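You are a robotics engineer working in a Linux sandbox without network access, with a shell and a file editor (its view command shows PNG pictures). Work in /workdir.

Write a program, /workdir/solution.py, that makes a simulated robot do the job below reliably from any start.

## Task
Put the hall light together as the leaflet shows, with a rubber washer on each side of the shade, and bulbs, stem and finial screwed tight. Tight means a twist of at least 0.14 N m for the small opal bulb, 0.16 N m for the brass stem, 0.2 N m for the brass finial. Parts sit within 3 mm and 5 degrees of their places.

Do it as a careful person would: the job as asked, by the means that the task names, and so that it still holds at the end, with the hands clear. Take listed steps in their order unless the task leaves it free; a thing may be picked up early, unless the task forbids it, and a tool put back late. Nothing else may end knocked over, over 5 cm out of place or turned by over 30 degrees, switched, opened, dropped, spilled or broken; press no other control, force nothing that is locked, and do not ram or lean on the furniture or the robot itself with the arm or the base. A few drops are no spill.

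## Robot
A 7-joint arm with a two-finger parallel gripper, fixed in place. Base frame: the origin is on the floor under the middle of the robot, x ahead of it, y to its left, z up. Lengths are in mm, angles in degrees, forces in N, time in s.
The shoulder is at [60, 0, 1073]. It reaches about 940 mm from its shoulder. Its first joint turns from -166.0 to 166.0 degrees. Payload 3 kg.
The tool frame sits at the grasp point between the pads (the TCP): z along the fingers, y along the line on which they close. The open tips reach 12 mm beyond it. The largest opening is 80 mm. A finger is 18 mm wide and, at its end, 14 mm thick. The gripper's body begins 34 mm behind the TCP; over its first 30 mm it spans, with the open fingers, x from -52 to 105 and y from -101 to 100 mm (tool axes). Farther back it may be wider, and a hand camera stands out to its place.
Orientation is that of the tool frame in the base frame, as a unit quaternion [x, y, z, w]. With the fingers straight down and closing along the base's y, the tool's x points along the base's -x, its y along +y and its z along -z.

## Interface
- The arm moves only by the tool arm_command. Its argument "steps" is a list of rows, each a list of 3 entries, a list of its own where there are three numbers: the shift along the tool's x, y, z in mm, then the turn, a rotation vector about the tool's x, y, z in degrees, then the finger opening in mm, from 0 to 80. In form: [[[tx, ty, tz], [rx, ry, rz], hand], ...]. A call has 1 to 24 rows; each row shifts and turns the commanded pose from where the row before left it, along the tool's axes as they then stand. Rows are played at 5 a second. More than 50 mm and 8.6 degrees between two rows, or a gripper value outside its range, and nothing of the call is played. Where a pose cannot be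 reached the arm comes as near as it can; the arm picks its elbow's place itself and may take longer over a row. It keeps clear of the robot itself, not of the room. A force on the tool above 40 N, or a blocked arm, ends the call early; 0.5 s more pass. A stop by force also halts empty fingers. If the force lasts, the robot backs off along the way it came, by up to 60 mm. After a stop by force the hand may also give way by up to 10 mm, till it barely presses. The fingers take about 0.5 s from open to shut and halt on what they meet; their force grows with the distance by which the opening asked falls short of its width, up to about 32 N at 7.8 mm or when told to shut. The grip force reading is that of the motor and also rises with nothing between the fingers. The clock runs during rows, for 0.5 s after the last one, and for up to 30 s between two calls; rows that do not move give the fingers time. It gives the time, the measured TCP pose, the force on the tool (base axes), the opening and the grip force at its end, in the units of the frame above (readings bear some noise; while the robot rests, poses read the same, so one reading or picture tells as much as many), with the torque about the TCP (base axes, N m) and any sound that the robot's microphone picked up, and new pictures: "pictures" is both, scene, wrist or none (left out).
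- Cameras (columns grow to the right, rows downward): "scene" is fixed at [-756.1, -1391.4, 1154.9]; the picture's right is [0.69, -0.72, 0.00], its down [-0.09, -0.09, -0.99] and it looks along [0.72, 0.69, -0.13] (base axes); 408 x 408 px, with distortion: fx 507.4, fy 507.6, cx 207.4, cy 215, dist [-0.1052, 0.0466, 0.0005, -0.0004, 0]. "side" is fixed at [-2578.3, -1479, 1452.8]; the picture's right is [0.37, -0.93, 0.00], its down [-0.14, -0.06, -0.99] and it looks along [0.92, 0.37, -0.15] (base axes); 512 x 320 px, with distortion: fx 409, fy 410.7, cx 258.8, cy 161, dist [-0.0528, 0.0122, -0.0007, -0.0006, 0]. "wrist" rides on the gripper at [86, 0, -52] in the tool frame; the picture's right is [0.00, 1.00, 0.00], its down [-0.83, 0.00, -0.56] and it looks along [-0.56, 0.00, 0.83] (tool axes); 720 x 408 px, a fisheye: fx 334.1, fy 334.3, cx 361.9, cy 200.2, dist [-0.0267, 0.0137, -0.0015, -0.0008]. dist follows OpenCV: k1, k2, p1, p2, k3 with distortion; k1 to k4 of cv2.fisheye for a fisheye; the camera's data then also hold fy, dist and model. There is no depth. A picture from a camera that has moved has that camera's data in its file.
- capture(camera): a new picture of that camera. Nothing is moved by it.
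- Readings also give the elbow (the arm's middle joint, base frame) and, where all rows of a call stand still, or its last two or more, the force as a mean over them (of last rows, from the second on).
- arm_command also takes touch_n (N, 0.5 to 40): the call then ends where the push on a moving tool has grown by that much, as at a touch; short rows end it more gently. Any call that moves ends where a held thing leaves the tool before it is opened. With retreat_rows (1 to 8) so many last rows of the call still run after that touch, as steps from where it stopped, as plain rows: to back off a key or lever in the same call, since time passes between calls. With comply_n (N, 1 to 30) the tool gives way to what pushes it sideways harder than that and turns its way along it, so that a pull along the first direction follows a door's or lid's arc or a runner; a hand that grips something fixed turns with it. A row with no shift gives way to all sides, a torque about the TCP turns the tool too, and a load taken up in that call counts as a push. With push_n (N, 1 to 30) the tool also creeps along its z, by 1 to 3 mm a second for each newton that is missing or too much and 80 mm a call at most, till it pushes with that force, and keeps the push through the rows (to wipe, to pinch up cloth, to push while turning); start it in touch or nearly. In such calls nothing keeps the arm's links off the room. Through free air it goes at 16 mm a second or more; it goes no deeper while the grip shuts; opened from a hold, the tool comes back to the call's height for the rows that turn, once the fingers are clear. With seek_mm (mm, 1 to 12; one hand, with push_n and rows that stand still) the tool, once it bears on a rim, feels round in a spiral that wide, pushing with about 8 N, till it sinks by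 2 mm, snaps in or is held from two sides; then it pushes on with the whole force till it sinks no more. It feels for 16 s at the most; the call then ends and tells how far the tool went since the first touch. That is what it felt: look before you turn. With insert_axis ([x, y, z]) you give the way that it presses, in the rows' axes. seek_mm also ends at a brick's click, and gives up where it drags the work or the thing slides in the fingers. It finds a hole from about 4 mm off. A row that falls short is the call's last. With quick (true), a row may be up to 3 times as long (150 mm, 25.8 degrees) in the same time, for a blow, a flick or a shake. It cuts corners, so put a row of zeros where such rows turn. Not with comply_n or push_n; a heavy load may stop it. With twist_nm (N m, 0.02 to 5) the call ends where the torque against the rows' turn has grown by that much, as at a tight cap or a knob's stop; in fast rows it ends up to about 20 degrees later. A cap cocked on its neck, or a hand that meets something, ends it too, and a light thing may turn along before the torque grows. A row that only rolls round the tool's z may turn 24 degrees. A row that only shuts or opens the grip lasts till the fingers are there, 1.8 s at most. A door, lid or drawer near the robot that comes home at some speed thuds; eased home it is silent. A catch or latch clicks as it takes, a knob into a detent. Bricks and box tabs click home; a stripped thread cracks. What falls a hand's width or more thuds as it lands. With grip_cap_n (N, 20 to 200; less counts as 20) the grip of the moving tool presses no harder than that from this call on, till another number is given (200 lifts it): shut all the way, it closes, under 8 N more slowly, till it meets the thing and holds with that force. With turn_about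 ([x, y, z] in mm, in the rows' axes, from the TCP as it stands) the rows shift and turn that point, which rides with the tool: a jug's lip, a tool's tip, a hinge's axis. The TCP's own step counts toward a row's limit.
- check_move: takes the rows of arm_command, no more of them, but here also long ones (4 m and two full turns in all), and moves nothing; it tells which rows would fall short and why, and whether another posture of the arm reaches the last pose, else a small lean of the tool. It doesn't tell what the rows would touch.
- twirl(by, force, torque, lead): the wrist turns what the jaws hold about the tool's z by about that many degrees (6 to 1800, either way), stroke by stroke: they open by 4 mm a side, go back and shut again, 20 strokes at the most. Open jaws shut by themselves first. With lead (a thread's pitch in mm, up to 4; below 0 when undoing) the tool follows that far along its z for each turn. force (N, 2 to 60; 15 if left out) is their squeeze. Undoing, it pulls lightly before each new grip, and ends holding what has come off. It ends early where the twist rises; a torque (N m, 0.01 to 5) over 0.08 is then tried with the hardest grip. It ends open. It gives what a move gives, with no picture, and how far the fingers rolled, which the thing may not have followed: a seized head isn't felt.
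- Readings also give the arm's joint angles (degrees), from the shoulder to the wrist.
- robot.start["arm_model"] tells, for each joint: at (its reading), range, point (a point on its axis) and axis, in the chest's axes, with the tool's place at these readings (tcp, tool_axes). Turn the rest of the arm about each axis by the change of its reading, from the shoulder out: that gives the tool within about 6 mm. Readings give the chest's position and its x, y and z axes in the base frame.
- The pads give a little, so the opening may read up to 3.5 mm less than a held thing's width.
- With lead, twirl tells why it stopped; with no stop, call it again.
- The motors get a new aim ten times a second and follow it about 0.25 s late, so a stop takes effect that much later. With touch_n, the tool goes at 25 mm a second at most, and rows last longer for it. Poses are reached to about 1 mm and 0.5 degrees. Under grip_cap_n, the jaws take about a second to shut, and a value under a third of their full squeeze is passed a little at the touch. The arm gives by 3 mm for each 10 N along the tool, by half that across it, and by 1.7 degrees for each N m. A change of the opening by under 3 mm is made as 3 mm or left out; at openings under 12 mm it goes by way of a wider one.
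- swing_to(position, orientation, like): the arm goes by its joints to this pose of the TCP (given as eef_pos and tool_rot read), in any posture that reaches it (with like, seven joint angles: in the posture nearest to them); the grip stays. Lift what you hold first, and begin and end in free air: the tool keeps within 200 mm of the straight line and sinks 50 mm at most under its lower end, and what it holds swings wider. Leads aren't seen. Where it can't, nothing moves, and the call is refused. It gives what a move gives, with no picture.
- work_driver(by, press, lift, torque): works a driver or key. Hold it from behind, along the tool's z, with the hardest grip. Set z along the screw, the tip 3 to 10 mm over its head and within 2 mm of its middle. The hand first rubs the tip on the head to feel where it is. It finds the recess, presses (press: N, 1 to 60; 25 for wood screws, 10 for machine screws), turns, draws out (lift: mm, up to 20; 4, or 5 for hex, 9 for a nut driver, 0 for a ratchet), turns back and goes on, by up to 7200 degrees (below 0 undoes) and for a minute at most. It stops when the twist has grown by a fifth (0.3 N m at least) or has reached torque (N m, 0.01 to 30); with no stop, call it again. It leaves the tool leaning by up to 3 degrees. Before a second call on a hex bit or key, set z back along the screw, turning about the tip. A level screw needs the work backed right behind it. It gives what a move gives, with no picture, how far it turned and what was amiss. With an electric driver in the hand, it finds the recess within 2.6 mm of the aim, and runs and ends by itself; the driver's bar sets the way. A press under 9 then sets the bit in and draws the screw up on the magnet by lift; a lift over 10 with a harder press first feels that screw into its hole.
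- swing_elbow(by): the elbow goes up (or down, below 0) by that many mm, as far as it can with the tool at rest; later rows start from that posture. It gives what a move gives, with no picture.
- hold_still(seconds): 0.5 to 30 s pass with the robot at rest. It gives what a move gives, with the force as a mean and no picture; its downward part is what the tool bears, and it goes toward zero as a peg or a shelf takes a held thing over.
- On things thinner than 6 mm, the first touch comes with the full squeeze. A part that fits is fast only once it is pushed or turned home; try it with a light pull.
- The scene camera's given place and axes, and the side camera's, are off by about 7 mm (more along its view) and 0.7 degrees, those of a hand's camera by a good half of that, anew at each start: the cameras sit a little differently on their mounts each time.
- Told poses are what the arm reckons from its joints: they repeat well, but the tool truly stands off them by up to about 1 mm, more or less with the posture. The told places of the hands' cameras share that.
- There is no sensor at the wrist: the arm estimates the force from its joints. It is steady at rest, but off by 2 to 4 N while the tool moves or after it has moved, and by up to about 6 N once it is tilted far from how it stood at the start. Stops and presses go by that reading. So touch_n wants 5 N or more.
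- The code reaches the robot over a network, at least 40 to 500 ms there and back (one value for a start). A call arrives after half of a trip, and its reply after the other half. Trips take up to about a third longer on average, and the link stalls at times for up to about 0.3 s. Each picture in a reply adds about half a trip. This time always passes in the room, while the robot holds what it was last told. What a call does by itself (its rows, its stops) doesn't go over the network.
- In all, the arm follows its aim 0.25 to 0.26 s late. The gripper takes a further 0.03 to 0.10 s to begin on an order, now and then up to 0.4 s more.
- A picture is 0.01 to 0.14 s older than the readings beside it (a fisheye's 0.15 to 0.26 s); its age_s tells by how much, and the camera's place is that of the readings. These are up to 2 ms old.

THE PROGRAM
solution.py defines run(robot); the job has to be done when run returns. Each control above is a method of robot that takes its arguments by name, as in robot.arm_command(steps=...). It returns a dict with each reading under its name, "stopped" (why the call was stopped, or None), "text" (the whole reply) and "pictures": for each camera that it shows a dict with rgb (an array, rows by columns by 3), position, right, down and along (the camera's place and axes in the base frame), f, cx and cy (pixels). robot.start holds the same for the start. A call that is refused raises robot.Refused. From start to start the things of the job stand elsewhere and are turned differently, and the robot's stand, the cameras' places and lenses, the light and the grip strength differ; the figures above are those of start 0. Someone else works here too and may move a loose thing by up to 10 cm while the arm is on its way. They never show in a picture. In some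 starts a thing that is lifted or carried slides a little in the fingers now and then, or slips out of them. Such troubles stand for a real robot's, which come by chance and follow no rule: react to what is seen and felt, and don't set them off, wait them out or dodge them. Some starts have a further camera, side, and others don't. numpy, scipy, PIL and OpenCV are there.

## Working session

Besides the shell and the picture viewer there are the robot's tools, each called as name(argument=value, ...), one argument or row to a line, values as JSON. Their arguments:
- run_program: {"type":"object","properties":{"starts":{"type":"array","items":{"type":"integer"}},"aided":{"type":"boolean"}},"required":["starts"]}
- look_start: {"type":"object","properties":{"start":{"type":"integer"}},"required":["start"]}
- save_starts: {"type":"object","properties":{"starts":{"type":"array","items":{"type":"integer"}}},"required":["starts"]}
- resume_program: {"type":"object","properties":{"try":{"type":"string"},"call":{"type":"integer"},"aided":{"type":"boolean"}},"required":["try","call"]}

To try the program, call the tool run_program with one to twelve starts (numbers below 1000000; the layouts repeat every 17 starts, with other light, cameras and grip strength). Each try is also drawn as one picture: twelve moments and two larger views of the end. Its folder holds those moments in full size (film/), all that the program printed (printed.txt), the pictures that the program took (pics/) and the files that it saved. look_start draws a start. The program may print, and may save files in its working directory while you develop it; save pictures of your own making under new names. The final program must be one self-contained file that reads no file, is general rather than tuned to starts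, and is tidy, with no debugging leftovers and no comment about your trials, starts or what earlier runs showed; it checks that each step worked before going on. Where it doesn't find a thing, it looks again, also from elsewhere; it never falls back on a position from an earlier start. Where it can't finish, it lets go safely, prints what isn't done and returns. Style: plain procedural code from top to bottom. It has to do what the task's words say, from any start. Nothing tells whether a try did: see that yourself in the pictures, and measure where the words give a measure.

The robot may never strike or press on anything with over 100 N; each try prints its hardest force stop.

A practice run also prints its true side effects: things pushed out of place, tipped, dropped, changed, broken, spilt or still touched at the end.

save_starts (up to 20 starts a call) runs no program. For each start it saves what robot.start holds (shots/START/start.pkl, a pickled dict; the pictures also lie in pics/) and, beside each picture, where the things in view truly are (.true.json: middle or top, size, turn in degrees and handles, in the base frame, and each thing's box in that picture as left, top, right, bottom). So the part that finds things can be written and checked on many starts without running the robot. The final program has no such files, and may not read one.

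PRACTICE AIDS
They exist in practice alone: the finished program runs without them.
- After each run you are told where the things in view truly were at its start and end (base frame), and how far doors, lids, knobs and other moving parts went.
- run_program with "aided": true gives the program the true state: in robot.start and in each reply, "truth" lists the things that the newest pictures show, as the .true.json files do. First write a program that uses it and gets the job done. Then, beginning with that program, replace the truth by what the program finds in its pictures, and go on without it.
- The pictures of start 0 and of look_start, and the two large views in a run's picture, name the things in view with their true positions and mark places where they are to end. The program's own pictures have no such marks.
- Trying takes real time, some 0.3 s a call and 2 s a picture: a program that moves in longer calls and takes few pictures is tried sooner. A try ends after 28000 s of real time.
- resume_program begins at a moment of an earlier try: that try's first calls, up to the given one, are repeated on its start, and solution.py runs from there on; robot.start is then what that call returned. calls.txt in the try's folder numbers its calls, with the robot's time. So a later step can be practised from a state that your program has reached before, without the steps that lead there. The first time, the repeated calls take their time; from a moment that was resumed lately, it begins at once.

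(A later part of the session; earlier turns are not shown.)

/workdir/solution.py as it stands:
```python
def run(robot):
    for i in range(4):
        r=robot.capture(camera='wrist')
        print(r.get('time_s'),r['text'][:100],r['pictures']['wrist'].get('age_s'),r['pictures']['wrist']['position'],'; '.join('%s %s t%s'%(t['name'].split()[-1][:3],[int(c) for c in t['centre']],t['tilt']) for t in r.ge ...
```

```bash
cd /workdir; cat src/50_parts.py; cat pm.py; cat t62.py
```

```text
# ---------------------------------------------------------------- finding the loose parts

def silhouette(view, kind, pose):
    rings = surface(kind, pose, 12)
    return np.max([hull(view, rings[i:i + 2]) for i in range(len(rings) - 1)], axis=0)


def bare_plate(view):
    """A mask of the pan's white plate between its rim and its sockets."""
    def circles(x, y, radius, *heights):
        return hull(view, np.array([on_pan([x, y, z]) + radius * heading(np.arange(0, 360, 10)) for z in heights]))

    mask = circles(0, 0, PLATE_RADIUS - 2, PLATE_HEIGHT) & circles(0, 0, PLATE_RADIUS, 23)
    for x, y, radius, top in PAN_POSTS[3:]:
        mask &= 1 - circles(x, y, radius + 1, PLATE_HEIGHT, top)
    return mask


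def explain(views, things):
    """Take the pixels of known things out of the search for others."""
    for view in views:
        for kind, pose in things:
            view["free"] = view["free"] * (1 - cv2.dilate(silhouette(view, kind, pose), np.ones((5, 5))))


def prepare(views, things, inside=False):
    """Ready views for a search; with inside, also of the pan's plate or of the shade that covers it.

    Beside the board there is no wood, so any warm colour may be brass there.
    """
    edge = box_points(np.array([*BOARD_SPAN, (-BOARD_THICKNESS, 0)]) + [-4, 4], 20)
    for view in views:
        beside = 1 - hull(view, job.board + edge @ job.board_axes.T)
        view["brass"], view["free"] = np.maximum(view["brass"], beside * view["warm"]), view["clear"]
    explain(views, things)
    if inside:
        shade = dict(fitted_parts()).get("shade")
        for view in views:
            bare = silhouette(view, "shade", shade) if shade else bare_plate(view)
            view["free"] = np.maximum(view["free"], view["clear"] * bare)
        explain(views, [thing for thing in fitted_parts() if not shade or PARTS[thing[0]]["colour"] != "white"])


def in_pan(points):
    return np.linalg.norm((points - job.pan)[..., :2], axis=-1) < PLATE_RADIUS


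def camouflaged(kind, pose):
    """Whether the part is white on white, so that only its edges tell."""
    return kind == "bulb" and in_pan(middle_of(kind, pose))


def evidence(kind, pose, views):
    """How much more of the part's colour there is inside its silhouettes than just around them."""
    sums = np.zeros((2, 3))
    for view in views:
        mask = silhouette(view, kind, pose)
        inside = cv2.erode(mask, np.ones((3, 3))) > 0
        around = cv2.dilate(mask, np.ones((11, 11))) > cv2.dilate(mask, np.ones((3, 3)))
        for row, region in zip(sums, (inside, around)):
            free = view["free"][region]
            row += [np.sum(free * view[PARTS[kind]["colour"]][region]), free.sum(), view["clear"][region].sum()]
    inside, around = sums[:, 0] / (sums[:, 1] + 20)
    return (inside - (0 if camouflaged(kind, pose) else 0.6) * around) * ramp(sums[0, 1] / (sums[0, 2] + 1), 0.15, 0.5)


def on_board(points):
    return (points - job.board) @ job.board_axes


def floor_under(points):
    """The height of the board, of the bench beside it, of the pan's plate or of the shade that covers it."""
    a, b, _ = np.moveaxis(on_board(points), -1, 0)
    beside = (a < BOARD_SPAN[0][0]) | (a > BOARD_SPAN[0][1]) | (abs(b) > BOARD_SPAN[1][1])
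    floor = job.board[2] - BOARD_THICKNESS * beside + PLATE_HEIGHT * in_pan(points)
    shade = dict(fitted_parts()).get("shade")
    if shade:
        r, h = np.array(PARTS["shade"]["profile"][:1:-1], float).T
        out = np.linalg.norm((points - shade[0])[..., :2], axis=-1)
        floor = np.where(out < r[-1], shade[0][2] + np.interp(out, r + 1e-4 * np.arange(len(r)), h), floor)
    return floor


def rating(kind, fit, views):
    """How well a fitted pose is borne out by the pictures, and by having something to rest on."""
    points = surface(kind, fit[0], 6)
    gap = np.min(points[..., 2] - floor_under(points))
    excess = max(-gap - 2, gap - (10 if kind in ("washer", "disc") else 4), 0)
    edges = fit[1] ** 2 if camouflaged(kind, fit[0]) else fit[1]
    return edges * evidence(kind, fit[0], views) * (0.5 + 0.5 * np.exp(-(excess / 5) ** 2))


def seeds(kind, views, count, near=None, step=2.5):
    """Rough poses at which the views show something of this part's colour and shape."""
    if near is None:
        flat = level_grid(np.arange(-330, 260, step), np.arange(-560, 600, step))
        allowed = flat[..., 0] > BOARD_SPAN[0][0] - (0 if kind == "shade" else 70)
    else:
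        flat = level_grid(*[np.arange(-200, 200, step)] * 2)
        allowed = np.linalg.norm(flat, axis=2) < 45
        flat = flat + on_board(near) * [1, 1, 0]
    grid = job.board + flat @ job.board_axes.T
    grid[..., 2] = np.maximum(floor_under(grid), job.board[2])
    # A patch of colour too large for a brass part is something else, and its folds and shadows deceive.
    clutter = cv2.blur(top_views(views, grid, ("brass",))[0], (28, 28)) > 0.55
    allowed &= cv2.dilate(np.uint8(clutter), np.ones((45, 45))) == 0
    poses, scores, maps = [], [], {}
    for slope in PARTS[kind]["rests"]:
        for azimuth in (0,) if slope == 90 else range(0, 360, 9 if kind == "stem" else 30):
            pose = resting(kind, np.zeros(3), heading(azimuth, slope))
            points = surface(kind, pose, 2).reshape(-1, 3)
            half = int(np.abs(points[:, :2]).max() / step) + 7
            mask = np.zeros((2 * half + 1, 2 * half + 1), np.uint8)
            mask[tuple(np.round(points[:, :2] / step + half).astype(int).T)] = 1
            band = cv2.dilate(mask, np.ones((9, 9))) - cv2.dilate(mask, np.ones((3, 3)))
            for floor in (-12, -2, 8):
                height = round((floor + middle_of(kind, pose)[2]) / 2) * 2
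                if height not in maps:
                    maps[height] = top_views(views, grid + height * UP, (PARTS[kind]["colour"],))[0]
                score = matching(maps[height], mask / mask.sum() - band / band.sum()) * allowed
                peaks = (score >= cv2.dilate(score, np.ones((15, 15)))) & (score > max(0.12, 0.4 * score.max()))
                axis = job.board_axes @ heading(azimuth, slope)
                poses += [(spot + floor * UP, axis) for spot in grid[peaks]]
                scores += list(score[peaks])
    chosen, size = [], 0.6 * PARTS[kind]["profile"][-1][1] + 20
    for spot, axis in (poses[i] for i in np.argsort(scores)[::-1]):
        others = [other for place, other in chosen if np.linalg.norm(place - spot) < size]
        if len(chosen) < count and len(others) < 5 and all(angle_between(axis, other) > 55 for other in others):
            chosen.append((spot, axis))
    return [resting(kind, *seed) for seed in chosen]


def bulbs_in_pan(views, slope):
    """Rough poses of bulbs that lie at this slope on the pan's white plate, told by the round edge of the globe."""
    height = middle_of("bulb", resting("bulb", np.zeros(3), heading(0, slope)))[2]
    grid = job.pan + level_grid(*[np.arange(-84, 85, 3)] * 2, PLATE_HEIGHT + height)
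    score = np.zeros(grid.shape[:2], np.float32)
    for view in views:
        ray = unit(grid - view["eye"])[:, :, None]
        ring = unit(np.cross(ray, heading(np.arange(0, 360, 12))))
        inner, outer = (project(view, grid[:, :, None] + radius * ring) for radius in (21, 26))
        contrast = np.linalg.norm(sample(view["rgb"], inner) - sample(view["rgb"], outer), axis=3)
        score += np.mean(ramp(contrast, 5, 30) * sample(view["white"], inner), 2) * sample(view["free"], inner).mean(2)
    score *= (score >= cv2.dilate(score, np.ones((13, 13)))) & (score > 0)
    spots = grid.reshape(-1, 3)[np.argsort(-score.ravel())[:min(3, np.count_nonzero(score))]] - height * UP
    return [resting("bulb", spot, heading(azimuth, slope)) for spot in spots for azimuth in range(0, 360, 30)]


def find_parts(kind, views, wanted, guess=None, thorough=False):
    """Up to so many loose parts of one kind, the surest first; with a guessed pose, only around that."""
    lies, (count, least) = len(PARTS[kind]["rests"]) > 1, (48, 0.12) if thorough else (12, 0.25)
    reaches = (20, 14, 9, 6, 4, 2) if kind == "shade" else (8, 6, 4, 3, 2)
    if guess is None:
        starts = seeds(kind, views, wanted * count if lies else 4)
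        starts += bulbs_in_pan(views, 13) + bulbs_in_pan(views, 30) if kind == "bulb" else []
    else:
        starts, reaches = [guess] + seeds(kind, views, 5, middle_of(kind, guess)), (12,) + reaches
    fits = [fit_part(kind, start, views, lean=12 if lies else 3, reaches=reaches) for start in starts]
    found = []
    for _ in range(wanted):
        scores = np.array([rating(kind, fit, views) for fit in fits])
        doubts = [sum(np.linalg.norm(middle_of(kind, fit[0]) - spot) < 30 for spot in job.decoys) for fit in fits]
        if np.any(scores > least):
            found.append(fits.pop(np.argmax(scores * (scores > least) * 0.5 ** np.array(doubts)))[0])
            explain(views, [(kind, found[-1])])
    return found
# pm.py run lo hi : montage of a try's own pictures by call number
import glob,json,cv2,sys,numpy as np
d='/workdir/runs/%s/'%sys.argv[1]; lo,hi=map(int,sys.argv[2:4])
caps=[int(l.split()[0]) for l in open(d+'calls.txt') if 'capture' in l]
fs=sorted(glob.glob(d+'pics/*_wrist.json'))[1:]
ims=[]
for c,f in zip(caps,fs):
    if lo<=c<=hi:
        im=cv2.resize(cv2.imread(f[:-4]+'png'),None,fx=.66,fy=.66,interpolation=cv2.INTER_AREA); cv2.putText(im,str(c),(2,14),0,.5,(0,0,255),1); ims.append(im)
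while len(ims)%3: ims.append(ims[0]*0)
cv2.imwrite('v/a.png',np.vstack([np.hstack(ims[i:i+3]) for i in range(0,len(ims),3)]))
from dev import *
job.robot=NS(start=pickle.load(open('/workdir/shots/1030/start.pkl','rb')))
ims=[]
for d,n,kind in (('046_start1030',231,'finial'),):
    pics=[f for f in sorted(glob.glob('runs/%s/p*.pkl'%d)) if int(f[-7:-4])<=n][-2:]
    vs=[loads(p) for p in pics]; job.fitted=STEPS[:len(job.fitted)]
    i=[i for i,(k,p) in enumerate(job.loose) if k==kind][0]; guess=job.loose.pop(i)[1]
    prepare(vs,fitted_parts()+job.loose,False)
    pose=levelled(kind,find_parts(kind,vs,1,guess)[0]); map_obstacles()
    print(d,on_board(pose[0]),pose[1]@job.board_axes); ims+=[draw(v,[(kind,pose)],1) for v in vs]
    for g in GRIPS[kind]:
        hands,costs=grasps(kind,pose,g)
        hr=headroom(hands,hand_points(g['gape']))[:,0]; st=strain(hands); tl=np.array([tilt_of(h[1]) for h in hands]).round(); J,sh=postures(hands)
        for t in np.unique(tl)[4:]:
            i=np.flatnonzero(tl==t); i=i[np.argmin(st[i]+sh[i]*.01)]
            print('  tilt',t,'min strain %.1f'%st[i],J[i].round(),'short %.1f'%sh[i],'max room %.1f'%hr[tl==t].max(),'room where easy',hr[(tl==t)&(st<12)].max(initial=-99).round(1))
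save(ims,2)
print(job.robot.start['arm_model']['range'])
```

```bash
cd /workdir; cat runs/047_start602/printed.txt; sed -n 205,290p runs/047_start602/calls.txt | cut -c1-200; echo; cat runs/047_start611/printed.txt
```

```text
left bulb: done
right bulb: done
stem: done
lower washer: done
shade: done
upper washer: done
trim disc: done
finial: the arm was stopped on its way (stopped in row 4: the held thing left the tool; the commanded pose is now the measured one)
finial: the arm was stopped on its way (stopped in row 5: the held thing left the tool; the commanded pose is now the measured one)
finial: done
205 714.4 s arm_command
206 715.6 s arm_command
207 719.6 s arm_command
208 719.8 s capture
209 724.6 s arm_command
210 724.8 s capture
211 726.3 s arm_command
212 728.2 s swing_to
213 732.1 s arm_command
214 732.3 s capture
215 735.5 s arm_command
216 735.7 s capture
217 738.5 s arm_command
218 738.7 s capture
219 742.4 s arm_command
220 742.6 s capture
221 745.4 s arm_command
222 745.6 s capture
223 750.7 s arm_command
224 750.9 s capture
225 755.8 s arm_command
226 756.0 s capture
227 759.8 s arm_command
228 760.0 s capture
229 764.2 s arm_command
230 765.5 s arm_command
231 767.7 s arm_command
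232 769.0 s arm_command
233 770.3 s arm_command
234 774.0 s arm_command
235 774.1 s capture
236 779.0 s arm_command
237 779.2 s capture
238 783.5 s arm_command
239 783.7 s capture
240 786.9 s arm_command
241 787.1 s capture
242 790.0 s arm_command
243 790.1 s capture
244 793.8 s arm_command
245 794.0 s capture
246 796.8 s arm_command
247 797.0 s capture
248 802.1 s arm_command
249 802.3 s capture
250 807.1 s arm_command
251 807.3 s capture
252 811.0 s arm_command
253 811.1 s capture
254 815.2 s arm_command
255 816.5 s arm_command
256 821.1 s arm_command
257 821.3 s capture
258 824.6 s arm_command
259 826.1 s arm_command
260 826.3 s capture
261 828.1 s arm_command
262 829.9 s arm_command
263 831.2 s arm_command
264 832.5 s arm_command
265 838.3 s arm_command
266 838.5 s capture
267 843.0 s arm_command
268 908.9 s twirl
269 970.1 s twirl
270 994.9 s twirl
271 996.4 s arm_command
272 998.5 s arm_command
273 998.6 s capture
274 1003.5 s arm_command
275 1003.7 s capture
276 1005.0 s arm_command

left bulb: done
right bulb: the arm was stopped on its way (stopped in row 6: the held thing left the tool; the commanded pose is now the measured one)
right bulb: done
stem: the arm was stopped on its way (stopped in row 4: the held thing left the tool; the commanded pose is now the measured one)
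stem: done
lower washer: the washer has tipped in the fingers
lower washer: done
shade: done
upper washer: done
trim disc: done
finial: the arm was stopped on its way (stopped in row 4: the held thing left the tool; the commanded pose is now the measured one)
finial: there is no way to grip the finial where it is
finial: there is no way to grip the finial where it is
finial: there is no way to grip the finial where it is
finial: the finial is no longer where it was
finial: there is no way to grip the finial where it is
finial: there is no way to grip the finial where it is
finial: there is no way to grip the finial where it is
Stopped: the finial could not be fitted. Not done: finial.
```

View /workdir/v/a.png

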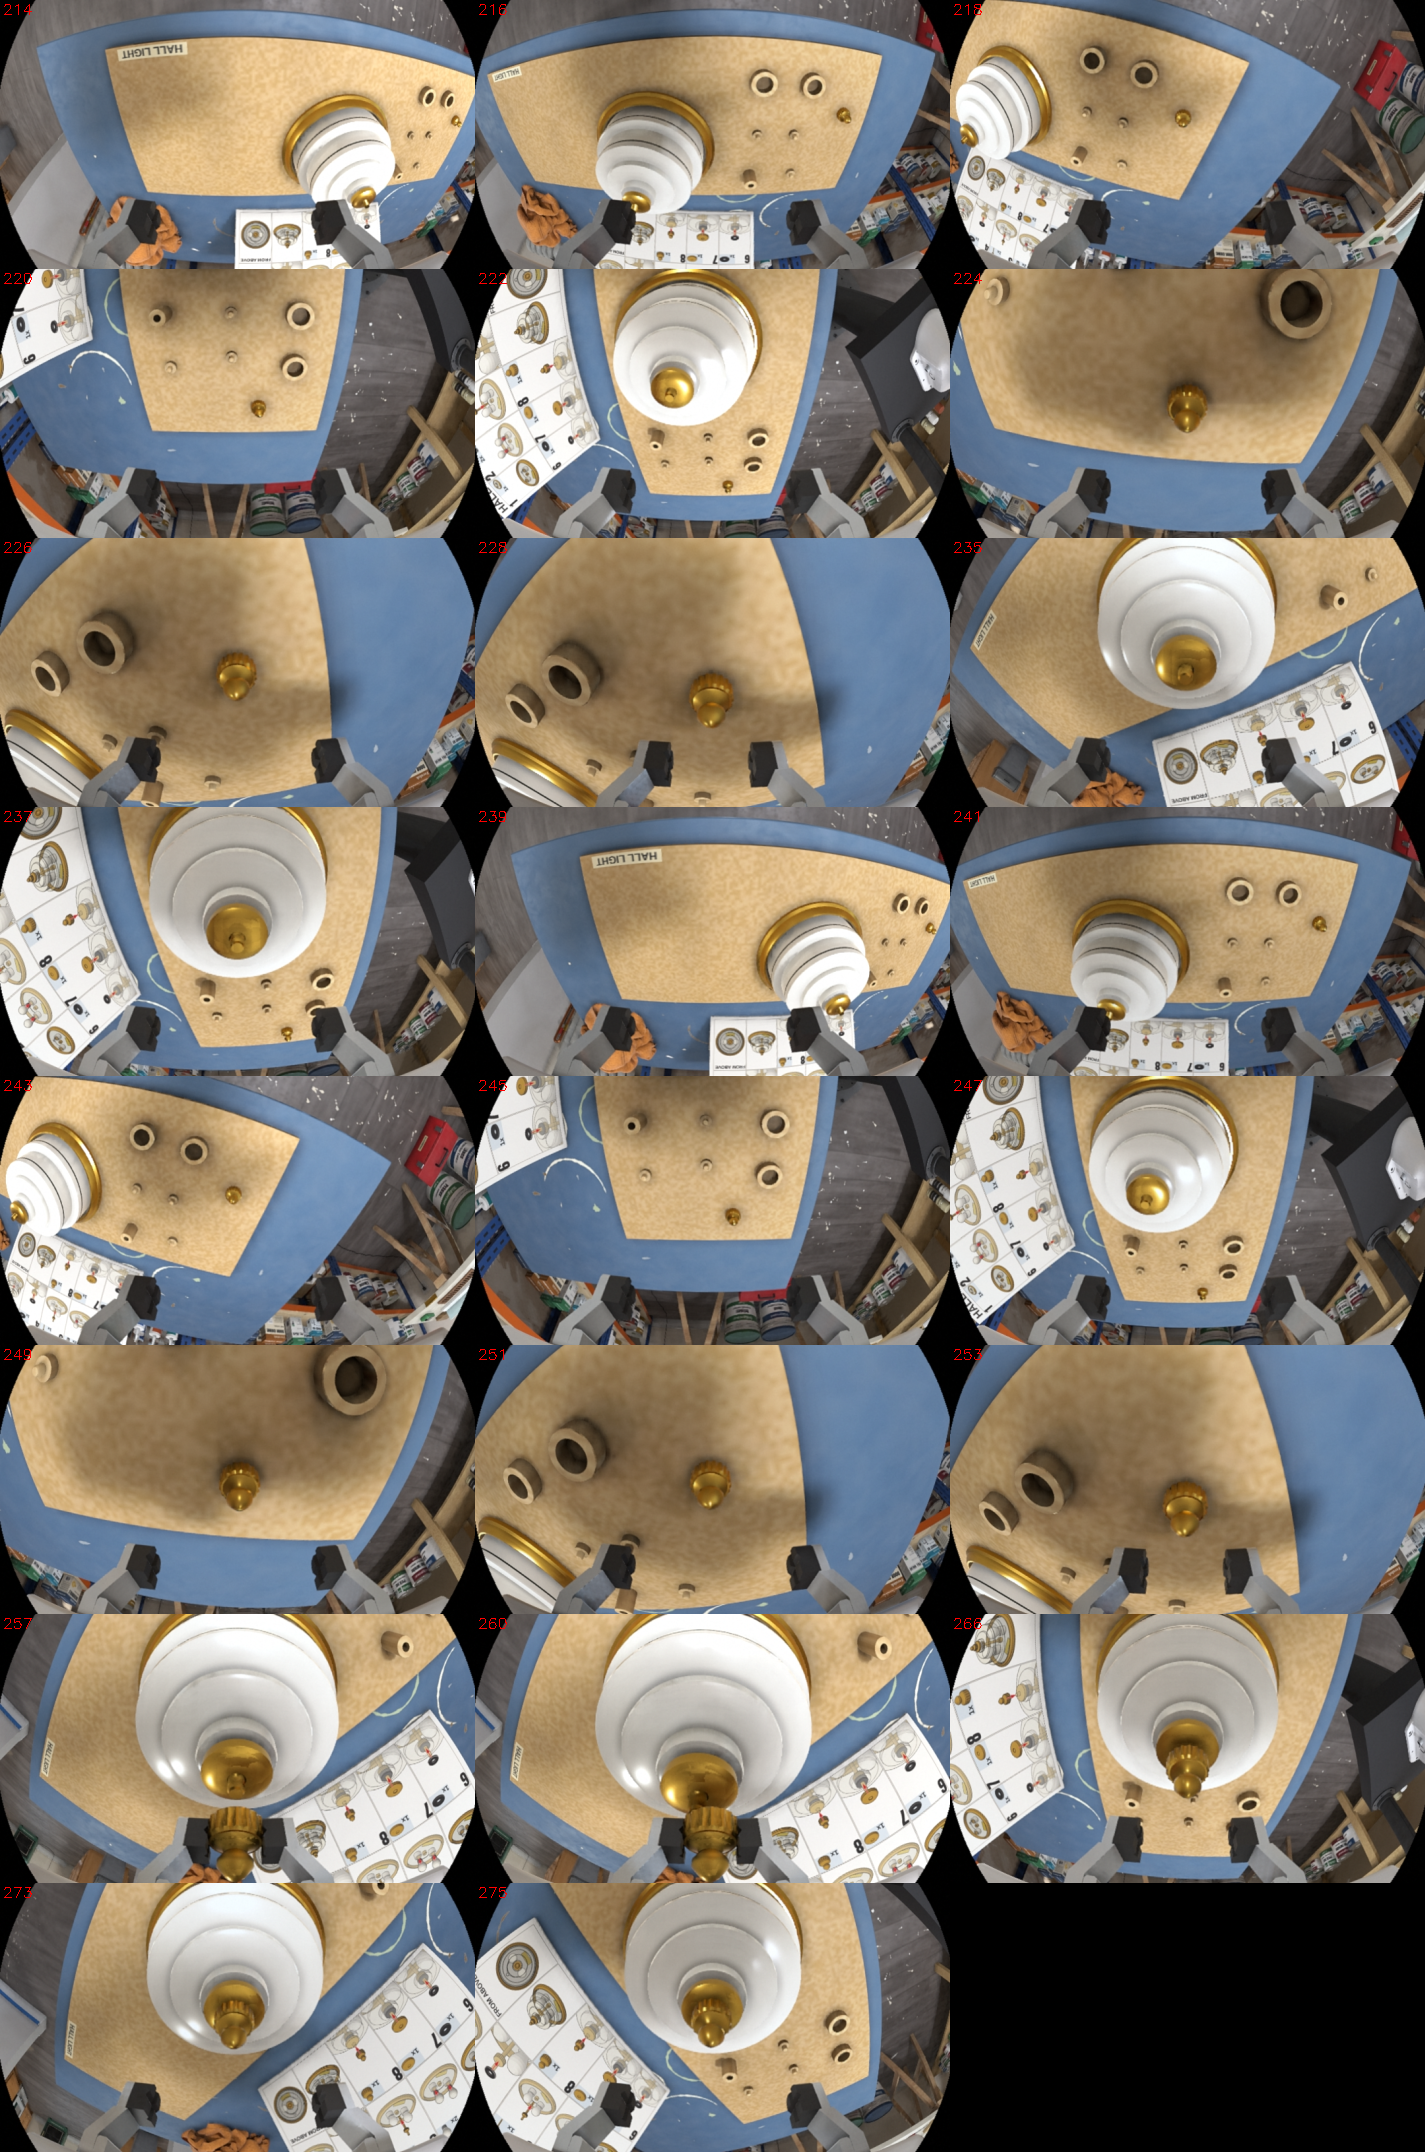

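```bash
cd /workdir; grep -c . runs/047_start611/calls.txt; sed -n 262,330p runs/047_start611/calls.txt | awk '{printf "%s:%s:%s ", $1,$2,substr($4,1,3)}'; ls runs/047_start611 runs/048_start611 | head -30; cat dev.py
```

```text
446
262:802.8:arm 263:802.9:cap 264:806.6:arm 265:806.6:cap 266:811.3:arm 267:811.3:cap 268:815.1:arm 269:815.2:cap 270:819.0:arm 271:820.1:arm 272:824.6:arm 273:824.6:cap 274:826.5:arm 275:829.6:arm 276:830.7:arm 277:831.9:arm 278:832.9:arm 279:835.5:swi 280:837.6:arm 281:837.6:cap 282:842.2:arm 283:842.3:cap 284:846.5:arm 285:846.5:cap 286:850.0:arm 287:850.0:cap 288:854.8:arm 289:854.9:cap 290:858.9:arm 291:860.1:arm 292:862.0:arm 293:863.2:arm 294:864.3:arm 295:868.5:arm 296:868.5:cap 297:873.2:arm 298:873.2:cap 299:879.0:arm 300:881.0:arm 301:881.0:cap 302:884.0:arm 303:884.1:cap 304:886.7:arm 305:886.7:cap 306:890.2:arm 307:890.2:cap 308:893.0:arm 309:893.1:cap 310:895.6:arm 311:898.1:swi 312:902.2:arm 313:902.2:cap 314:905.7:arm 315:905.7:cap 316:907.4:arm 317:908.6:arm 318:912.9:arm 319:912.9:cap 320:917.5:arm 321:917.6:cap 322:923.0:arm 323:923.0:cap 324:926.0:arm 325:926.1:cap 326:928.7:arm 327:928.8:cap 328:932.2:arm 329:932.2:cap 330:934.9:arm runs/047_start611:
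calls.txt
film
film.png
pics
printed.txt
solution.py

runs/048_start611:
calls.txt
film
film.png
log.txt
p002.pkl
p004.pkl
p006.pkl
p008.pkl
p010.pkl
p012.pkl
p014.pkl
p016.pkl
p018.pkl
p020.pkl
p022.pkl
p024.pkl
p026.pkl
p028.pkl
p030.pkl
p032.pkl
p039.pkl
import glob,pickle,sys,time
exec(''.join(open(f).read() for f in sorted(glob.glob('/workdir/src/[1-8]*.py'))))
begin(None)
np.set_printoptions(suppress=True,precision=2,linewidth=170)
def loadv(f,opening=None):
    p=pickle.load(open(f,'rb')); v=make_view(p,p['tcp'],p['R'],p.get('opening',80) if opening is None else opening); v['name']=f; v['truth']=p.get('truth'); return v
def draw(v,items,scale=2,crop=None):
    im=cv2.resize(v['rgb'].clip(0,255).astype(np.uint8),None,fx=scale,fy=scale,interpolation=cv2.INTER_CUBIC)
    m=cv2.resize(v['clear'],None,fx=scale,fy=scale).astype(np.uint8); im[cv2.morphologyEx(m,cv2.MORPH_GRADIENT,np.ones((2,2)))>0]=(0,255,255)
    allp=[]
    for it in items:
        P=outline(it[0],it[1],v)[0] if isinstance(it[0],str) else it
        uv=(project(v,P)+.5)*scale-.5; allp.append(uv)
        for u in uv: cv2.circle(im,(int(round(u[0])),int(round(u[1]))),1,(255,0,0),-1)
    if crop:
        c=np.vstack(allp); c=((c.min(0)+c.max(0))/2).astype(int); im=cv2.getRectSubPix(im,crop,(float(c[0]),float(c[1])))
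    return im
def save(ims,cols,out='/workdir/v/a.png'):
    h=max(i.shape[0] for i in ims); w=max(i.shape[1] for i in ims); M=np.zeros(((len(ims)+cols-1)//cols*h,cols*w,3),np.uint8)
    for k,i in enumerate(ims): M[k//cols*h:k//cols*h+i.shape[0],k%cols*w:k%cols*w+i.shape[1]]=i
    cv2.imwrite(out,M[:,:,::-1])
from types import SimpleNamespace as NS
def layout(s,n=5):
    d=glob.glob('/workdir/runs/0[12][90]_start%d'%s)[-1]; d=[x for x in glob.glob('/workdir/runs/*_start%d'%s) if x.split('/')[-1][:3] in('019','020')][0]
    c=pickle.load(open(d+'/cal.pkl','rb')); job.mount=c['mount']; job.pan=job.board=c['pan']; job.pan_yaw=c['yaw']; job.board_axes=turn(c['yaw']*UP)
    job.robot=NS(start=pickle.load(open('/workdir/shots/%d/start.pkl'%s,'rb')))
    return [loadv(f) for f in sorted(glob.glob(d+'/p*.pkl'))[-n:]]
def loads(f):
    """load a picture together with the job's state at that time"""
    p=pickle.load(open(f,'rb')); vars(job).update(p['state']); job.tcp,job.rot,job.opening=p['tcp'],p['R'],p['opening']
    return loadv(f)
def tru(v,kind): return [(t['centre'],t['tilt']) for t in v['truth'] if t['name'].endswith(kind)]
```

```bash
cd /workdir; python3 pm.py 047_start611 286 316
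```

```text
(no output)
```

View /workdir/v/a.png

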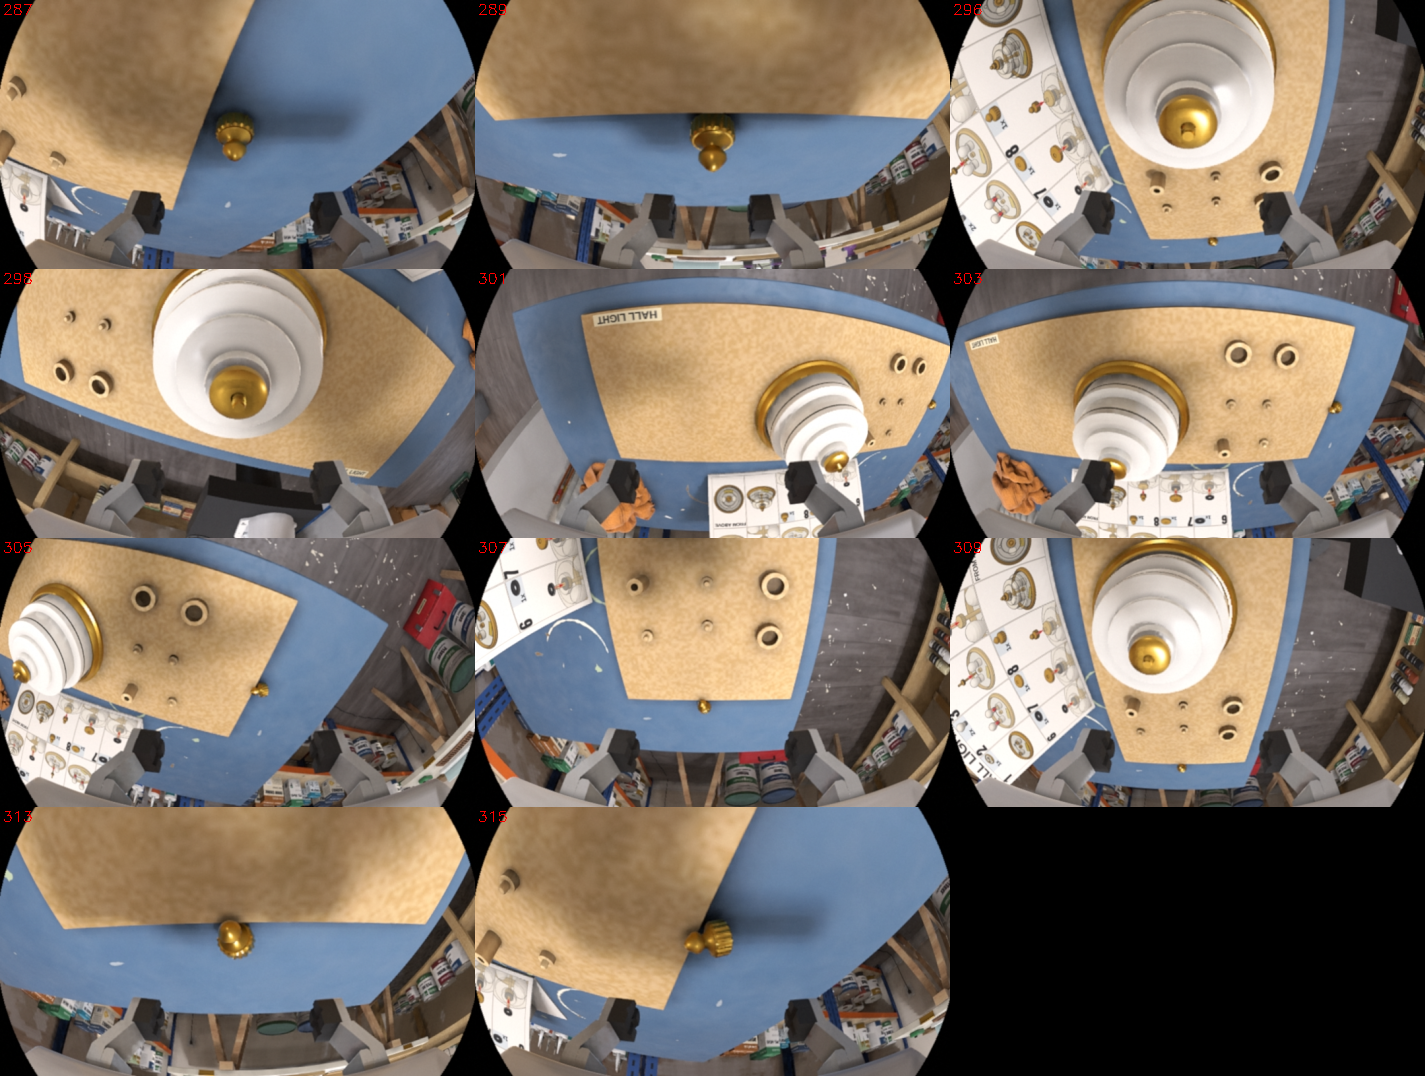

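```bash
cd /workdir; cat mkres.py; echo ----; cat e1.py; echo ----; cat devhook.py; echo; cat b.sh; ls runs/047_start611/pics | sed -n 1,4p; cat $(ls runs/047_start611/pics/*_wrist.json | sed -n 5p)
```

```text
# mkres.py run picture exp.py : dev solution that restores the job's state at that picture and runs exp()
import sys,glob,pickle,base64
d,n,e=sys.argv[1:4]
st=pickle.load(open('runs/%s/p%03d.pkl'%(d,int(n)),'rb'))['state']
s0=pickle.load(open('shots/0/start.pkl','rb'))
blob=base64.b64encode(pickle.dumps((st,s0['arm_model'],s0['chest position']))).decode()
src=''.join(open(f).read() for f in sorted(glob.glob('src/[1-8]*.py')))+open('devhook.py').read()
open('solution.py','w').write(src+'''
import base64
def _run(robot):
    st,am,cp=_pk.loads(base64.b64decode(%r))
    vars(job).update({k:v for k,v in st.items()})
    job.fitted=STEPS[:len(job.fitted)]
    robot.start.setdefault('arm_model',am); robot.start.setdefault('chest position',cp)
    job.robot=robot; read(robot.start,True); map_obstacles()
    exp()
'''%blob+open(e).read())
----
def exp():
    job.held=None; job.failed=[]; job.decoys=[]
    step=STEPS[len(job.fitted)]
    survey(step['kind'])
    fit_step(step)
    print('fitted',step['name'])
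----


# ---- development hooks
import pickle as _pk, types as _ty, time as _tm, traceback as _tb, builtins as _bi
np.set_printoptions(suppress=True,precision=1,linewidth=200)
_D=dict(n=0,pic=0,last={},truth=[],t0=_tm.time())
_SKIP=('time_s','eef_pos','tool_rot','wrist_force','ft_torque','opening','grasp_force','joint angles','elbow','chest position','chest axes','pictures','mean force',"joints allow a turn about the tool's z of")
def _log(*a):
    with open('log.txt','a') as f: _bi.print(*a,file=f)
def print(*a):
    _log('>>>',*a)
    if not str(a[0]).endswith(': done') or 'finial' in a[0]: _bi.print('#%d'%_D['n'],*a)
def _state():
    return {k:v for k,v in vars(job).items() if k not in ('robot','heights','reply')}
def _wrap(robot):
    print=_log
    def mk(name):
        def f(**kw):
            _D['n']+=1
            try: r=getattr(robot,name)(**kw)
            except robot.Refused as e:
                print('#%d REFUSED'%_D['n'],name,e); raise
            o={k:(len(v) if k=='steps' else v) for k,v in kw.items() if k not in('position','orientation','like')}
            extra=[l[:110] for l in r['text'].split('\n') if l.split(':')[0] not in _SKIP]
            if 'eef_pos' in r and name!='capture':
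                _D['r']=r
                R=Rotation.from_quat(r['tool_rot']).as_matrix()
                print('#%d %.0fs'%(_D['n'],r['time_s']),name[:5],*o.values(),'h',kw['steps'][-1][2] if 'steps' in kw else '',r['eef_pos'],'tilt %.0f'%angle_between(R[:,2],-UP),'F',r['wrist_force'],'op',r['opening'],'J',[round(j) for j in r['joint angles']],extra or '')
            elif name!='capture': print('#%d'%_D['n'],name,extra)
            if r.get('pictures') and 'wrist' in r['pictures']:
                p=dict(r['pictures']['wrist']); q=_D['r']; p.update(tcp=np.array(q['eef_pos']),R=Rotation.from_quat(q['tool_rot']).as_matrix(),opening=q['opening'],truth=r.get('truth'),mount=job.mount.copy(),state=_state())
                _pk.dump(p,open('p%03d.pkl'%_D['n'],'wb'))
                ch=[]; _D['truth']=r.get('truth') or []
                for t in _D['truth']:
                    if 'yaw' not in t or t['name'].split()[-1] not in PARTS: continue
                    k=(t['name'],tuple(t['centre']),t['tilt'])
                    if k not in _D['last']: ch.append('%s %s y%d t%d'%(t['name'].split()[-1],[int(c) for c in t['centre']],t['yaw'],t['tilt']))
                    _D['last'][k]=1
                print('#%d picture'%_D['n'],'; '.join(ch))
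            return r
        return f
    _D['r']=robot.start
    return _ty.SimpleNamespace(start=robot.start,Refused=robot.Refused,**{n:mk(n) for n in ('arm_command','capture','check_move','twirl','swing_to','swing_elbow','hold_still')})
def _vs(kind,pose):
    c=pose[0]+pose[1]*PARTS[kind]['profile'][-1][1]/2
    ts=[t for t in _D['truth'] if t['name'].endswith(kind) and 'tilt' in t]
    s='%s %s t%.0f'%(kind,c,angle_between(pose[1],UP))
    if ts:
        t=min(ts,key=lambda t:np.linalg.norm(t['centre']-c)); s+=' ERR %s t%.0f'%(c-t['centre'],angle_between(pose[1],UP)-t['tilt'])
    return s
def _spy(name,show):
    g=globals(); f=g[name]
    def w(*a,**k):
        r=f(*a,**k)
        try: _log('   ',name,show(r,*a,**k))
        except Exception as e: _log('   ',name,'LOGFAIL',repr(e))
        return r
    g[name]=w
_spy('fit_pan',lambda r,*a,**k:'%s yaw %.1f q %.2f'%(r[0],r[1],r[3]))
_spy('find_parts',lambda r,kind,*a:'; '.join(_vs(kind,p) for p in r))
_spy('plan_grasp',lambda r,step,pose:'%s tilt %.0f grip %s fits %s'%(r[0][0],tilt_of(r[0][1]),(r[1]['height'],r[1]['gape']),r[2]))
_spy('sight_held',lambda r,view:'slide %.1f ax %s q %.2f'%(r[0],r[1]*57.3,_D['fit'][1]))
_spy('follow_held',lambda r,view:'local mid %s ax %s '%(middle_of(job.held.kind,job.held.local),job.held.local[1]*57.3)+_vs(job.held.kind,in_room(hand_now(),job.held.local)))
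_spy('pick',lambda r,step:'local mid %s ax %s '%(middle_of(job.held.kind,job.held.local),job.held.local[1]*57.3)+_vs(job.held.kind,in_room(hand_now(),job.held.local)))
_spy('lower',lambda r,gap,force:'%s %s'%(r,'foot %s'%(in_room(hand_now(),job.held.local)[0]-job.pan) if job.held else ''))
_fp=fit_part
def fit_part(*a,**k):
    r=_fp(*a,**k); _D['fit']=r; return r
_spy('seen_at',lambda r,step,views,h:'%s q %.2f ev %.2f %s'%(r and round(r,1),_D['fit'][1],evidence(step['kind'],_D['fit'][0],views),_vs(step['kind'],_D['fit'][0])))
_fs=fit_step
def fit_step(step):
    _log('=== step',step['name'],'at call',_D['n'],'real %.0f'%(_tm.time()-_D['t0']))
    _pk.dump(_state(),open('state%d.pkl'%len(job.fitted),'wb'))
    _fs(step)
ATTEMPTS=5
_run=run
def run(robot):
    try: _run(_wrap(robot))
    except Exception:
        _log(_tb.format_exc()); raise
    _log('END real %.0f'%(_tm.time()-_D['t0']))

cd /workdir; cat src/[1-8]*.py devhook.py > solution.py; python3 -m py_compile solution.py
000_scene.json
000_scene.png
000_side.json
000_side.png
{"position": [673.3, 324.6, 946.8], "right": [0.3412, -0.94, -0.0027], "down": [-0.7763, -0.2834, 0.563], "along": [-0.53, -0.19, -0.8265], "f": 334.1, "cx": 361.9, "cy": 200.2, "fy": 334.3, "dist": [-0.0267, 0.0137, -0.0015, -0.0008], "model": "fisheye", "age_s": 0.193}
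```

```bash
cd /workdir; cat src/20_vision.py | sed -n 1,208p
```

```text
# ---------------------------------------------------------------- pictures

def aim_view(view, mount):
    """Put the camera where it really is: its told place plus the error of its mount."""
    view["eye"] = view["told_eye"] + view["told_axes"] @ mount[:3]
    view["axes"] = view["told_axes"] @ turn(mount[3:])


def project(view, points):
    q = (points - view["eye"]) @ view["axes"]
    r = np.hypot(q[..., 0], q[..., 1]) + 1e-9
    t = np.minimum(np.arctan2(r, q[..., 2]), 1.45)
    k = view["dist"]
    scale = t * (1 + t ** 2 * (k[0] + t ** 2 * (k[1] + t ** 2 * (k[2] + t ** 2 * k[3])))) / r
    return np.stack([view["cx"] + view["f"] * scale * q[..., 0], view["cy"] + view["fy"] * scale * q[..., 1]], -1)


def sample(image, pixels):
    flat = pixels.reshape(-1, 2).astype(np.float32)
    padded = np.concatenate([flat, np.zeros((-len(flat) % 512, 2), np.float32)]).reshape(-1, 512, 2)
    values = cv2.remap(image, padded, None, cv2.INTER_LINEAR).reshape((-1,) + image.shape[2:])
    return values[:len(flat)].reshape(pixels.shape[:-1] + image.shape[2:])


def box_corners(x, y, z):
    return np.array([(a, b, c) for a in x for b in y for c in z], float)


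def hull(view, points):
    """A mask of the pixels that these points enclose."""
    corners = cv2.convexHull(np.round(4 * project(view, points.reshape(-1, 3))).astype(np.int32))
    return cv2.fillConvexPoly(np.zeros(view["rgb"].shape[:2], np.uint8), corners, 1, shift=2)


def clear_mask(view, opening):
    """1 where the picture shows the room rather than the hand or the lens's dark rim."""
    mask = np.zeros(view["rgb"].shape[:2], np.uint8)
    cv2.circle(mask, (int(view["cx"]), int(view["cy"])), int(1.05 * view["f"]), 1, -1)
    mask[:2] = mask[-2:] = 0
    for side in (-1, 1):
        def box(x, y, z):
            return box_corners(x, side * (opening / 2 + np.array(y)), z)
        pad = box((-10, 10), (-1, 15), (-10, 13))
        link = np.vstack([box((-10, 10), (2, 15), (-8,)), box((-12, 12), (8, 31), (-25, -40))])
        body = box_corners((-20, 25), (side * 20, side * 100), (-33, -40))
        for solid in (pad, link, body):
            mask &= 1 - hull(view, view["tcp"] + solid @ view["rot"].T)
    return mask.astype(np.float32)


def white_balance(picture):
    """Gains that take out the colour cast, told by the hand's grey body along the picture's lower edge."""
    pixels = picture["rgb"][-12:].reshape(-1, 3).astype(float)
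    pixels = pixels[(pixels.min(1) > 30) & (pixels.max(1) < 250)]
    return HAND_COLOUR / np.median(np.vstack([pixels / pixels.mean(1, keepdims=True), HAND_COLOUR]), axis=0)


def make_view(picture, tcp, rot, opening):
    view = {key: picture[key] for key in ("f", "fy", "cx", "cy", "dist")}
    axes = np.column_stack([picture[key] for key in ("right", "down", "along")])
    rgb = np.minimum(picture["rgb"] * job.gains, 255 * job.gains.min()).astype(np.float32)
    view.update(told_eye=np.array(picture["position"], float), told_axes=Rotation.from_matrix(axes).as_matrix(),
                tcp=tcp, rot=rot, rgb=cv2.GaussianBlur(rgb, (0, 0), 0.6))
    aim_view(view, job.mount)
    view["clear"] = view["free"] = clear_mask(view, opening)
    view["things"] = fitted_parts() + ([(job.held.kind, in_room((tcp, rot), job.held.local))] if job.held else [])
    classify(view)
    return view


def ramp(x, zero, one):
    return np.clip((x - zero) / (one - zero), 0, 1).astype(np.float32)


def classify(view):
    """Sort pixels by warmth (yellow over blue), which shadows hardly change."""
    red, green, blue = np.moveaxis(view["rgb"] + 4, 2, 0)
    warmth = np.log((red + green) / 2 / blue)
    light = (red + green + blue) / 3
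    clear = view["clear"] > 0
    woody = clear & (warmth > 0.22) & (warmth < 0.65) & (light > 70)
    bluish = clear & (warmth > -0.55) & (warmth < -0.15) & (light > 60)
    wood = np.median(warmth[woody]) if woody.sum() > 3000 else 0.4
    bench = np.median(warmth[bluish]) if bluish.sum() > 3000 else wood - 0.68
    level = np.median(light[woody]) if woody.sum() > 3000 else 160
    grey = wood - 0.5 * (wood - bench)
    neutral = ramp(warmth, wood - 0.08, grey + 0.08) * ramp(warmth, bench + 0.08, grey - 0.14)
    view["white"] = neutral * ramp(light, 0.3 * level, 0.5 * level)
    view["black"] = ramp(warmth, wood - 0.08, grey + 0.05) * ramp(light, 0.6 * level, 0.45 * level)
    view["brass"] = ramp(warmth, wood + 0.15, wood + 0.45)
    view["warm"] = ramp(warmth, grey + 0.05, wood)
    view["dark"] = (1.5 * np.log(255 / light)).astype(np.float32)


# ---------------------------------------------------------------- fitting outlines to pictures

def outline(kind, pose, view):
    """Points on a part's outline as the view sees it, with their outward normals."""
    foot, axis = pose
    profile = np.array(PARTS[kind]["profile"], float)
    axes = frame(axis, view["eye"] - foot + 1e-6)
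    eye = (view["eye"] - foot) @ axes
    gap = max(0.6, 2.5 * np.linalg.norm(eye) / view["f"])
    sides = np.diff(profile, axis=0)
    facing = unit(sides[:, ::-1] * [1, -1])
    points, normals = [], []

    def around(radial, axial, phi):
        return np.column_stack(np.broadcast_arrays(radial * np.cos(phi), radial * np.sin(phi), axial))

    for i, ((r, h), (nr, nh)) in enumerate(zip(profile, facing)):
        lean = nr * r + nh * (h - eye[2])
        if abs(lean) < abs(nr) * eye[0]:
            count = max(1, int(np.linalg.norm(sides[i]) / gap))
            along = profile[i] + np.outer((np.arange(count) + 0.5) / count, sides[i])
            for phi in np.arccos(lean / (nr * eye[0])) * np.array([[1.0], [-1.0]]):
                points.append(around(along[:, 0], along[:, 1], phi))
                normals.append(np.repeat(around(nr, nh, phi), count, 0))
        if i:
            phi = np.arange(0, 2 * np.pi, gap / r)
            ring, one, two = around(r, h, phi), around(*facing[i - 1], phi), around(nr, nh, phi)
            a, b = np.sum(one * (ring - eye), 1), np.sum(two * (ring - eye), 1)
            points.append(ring[a * b < 0])
            normals.append(unit(np.abs(b)[:, None] * one + np.abs(a)[:, None] * two)[a * b < 0])
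    points, normals = np.vstack(points), np.vstack(normals)
    reach = np.linspace(-1, 1, 90)[:, None, None] * min(profile[-1, 1] + 2 * profile[:, 0].max(), 130)
    rays = points + 0.4 * normals + reach * unit(points - eye)
    outer = ~(np.hypot(rays[..., 0], rays[..., 1]) < radius_at(kind, rays[..., 2])).any(0)
    return foot + points[outer] @ axes.T, normals[outer] @ axes.T


def rim(centre, radius, view, axis=UP):
    """Points on a circle, with the normals that point outward in the picture."""
    axes = frame_about(axis)
    radial = heading(np.arange(0, 360, 7.5)) @ axes.T
    points = centre + radius * radial
    normals = unit(np.cross(np.cross(axis, radial), points - view["eye"]))
    return points, normals * np.sign(np.sum(normals * radial, 1))[:, None]


def hidden(view, points, kind):
    """Which points lie behind fitted or held parts of other kinds."""
    behind = np.zeros(len(points), bool)
    rays = points + np.linspace(0.004, 0.9, 120)[:, None, None] * (view["eye"] - points)
    for other, (foot, axis) in view["things"]:
        if other != kind:
            local = (rays - foot) @ frame_about(axis)
            behind |= (np.hypot(local[..., 0], local[..., 1]) < radius_at(other, local[..., 2])).any(0)
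    return behind


def find_edges(view, points, normals, colour, reach, any_edge=0.0):
    """Search along the normals for where the colour ends: (spots, weights, in view, mm per pixel).

    any_edge (0 to 1) lets an edge count that has the same colour class on both sides.
    """
    size = np.linalg.norm(points - view["eye"], axis=1) / view["f"]
    steps = np.arange(-reach - 2, reach + 2.1, 0.5)
    pixels = project(view, points[:, None] + normals[:, None] * (size[:, None] * steps)[..., None])
    share, rgb, clear = (sample(view[key], pixels) for key in (colour, "rgb", "clear"))
    slope = np.linalg.norm(rgb[:, 3:-5] - rgb[:, 5:-3], axis=2)
    drop = np.maximum(share[:, :-8] - share[:, 8:], any_edge * ramp(slope, 2, 8))
    drop *= clear[:, :-8] * clear[:, 8:] > 0.9
    steps = steps[4:-4]
    score = drop * slope * np.exp(-0.5 * (steps / reach) ** 2)
    rows, best = np.arange(len(points)), np.clip(score.argmax(1), 1, len(steps) - 2)
    a, b, c = (score[rows, best + k] for k in (-1, 0, 1))
    shift = steps[best] + 0.25 * np.clip((c - a) / np.maximum(2 * b - a - c, 1e-6), -1, 1)
    weights = ramp(drop[rows, best], 0.1, 0.5) * (b >= np.maximum(a, c))
    return points + normals * (size * shift)[:, None], weights, clear[:, clear.shape[1] // 2] > 0.9, size


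def fit_part(kind, pose, views, slack=8 * np.eye(3), lean=20.0, reaches=(10, 7, 5, 3, 2.5, 2), any_edge=0.0,
             pivot=None):
    """Move a pose until the part's outline lies on the pictures' edges.

    The columns of slack (mm) and lean (degrees) say how far the given pose may be off at the height pivot,
    or else at the part's middle. Returns the pose and the share of the outline in view that found an edge.
    """
    pivot, any_edge = pivot or PARTS[kind]["middle"], 0.4 if camouflaged(kind, pose) else any_edge
    middle0, axis0 = pose[0] + pivot * pose[1], pose[1]
    middle, axis, quality = middle0, axis0, 0.0
    stiffness = 3 * np.linalg.inv(block_diag(slack @ slack.T, lean ** 2, lean ** 2, 0.15 ** 2))
    for reach in reaches:
        across = frame_about(axis)[:, :2]
        rows, misses, weights, seen = [], [], [], 0
        for view in views:
            points, normals = outline(kind, (middle - pivot * axis, axis), view)
            spots, weight, visible, size = find_edges(view, points, normals, PARTS[kind]["colour"], reach, any_edge)
            visible &= ~hidden(view, points, kind)
            lever = np.radians(np.cross(points - middle, normals) @ across)
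            rows.append(np.column_stack([normals / size[:, None], lever / size[:, None], np.ones(len(size))]))
            misses.append(np.sum((spots - points) * normals, 1) / size)
            weights.append(weight * visible)
            seen += visible.sum()
        rows, misses, weights = np.vstack(rows), np.concatenate(misses), np.concatenate(weights)
        if seen < 20:
            return pose, 0.0
        back = np.concatenate([middle0 - middle, np.degrees(np.cross(axis, axis0) @ across), [0]])
        step = np.zeros(6)
        for _ in range(6):
            trust = weights / (1 + ((misses - rows @ step) / (0.35 * reach)) ** 2) ** 2
            step = np.linalg.solve((rows.T * trust) @ rows + stiffness, (rows.T * trust) @ misses + stiffness @ back)
        middle, axis = middle + step[:3], turn(across @ step[3:5]) @ axis
        quality = np.sum(weights * (np.abs(misses - rows @ step) < 1.3)) / seen
    return (middle - pivot * axis, axis), quality
```

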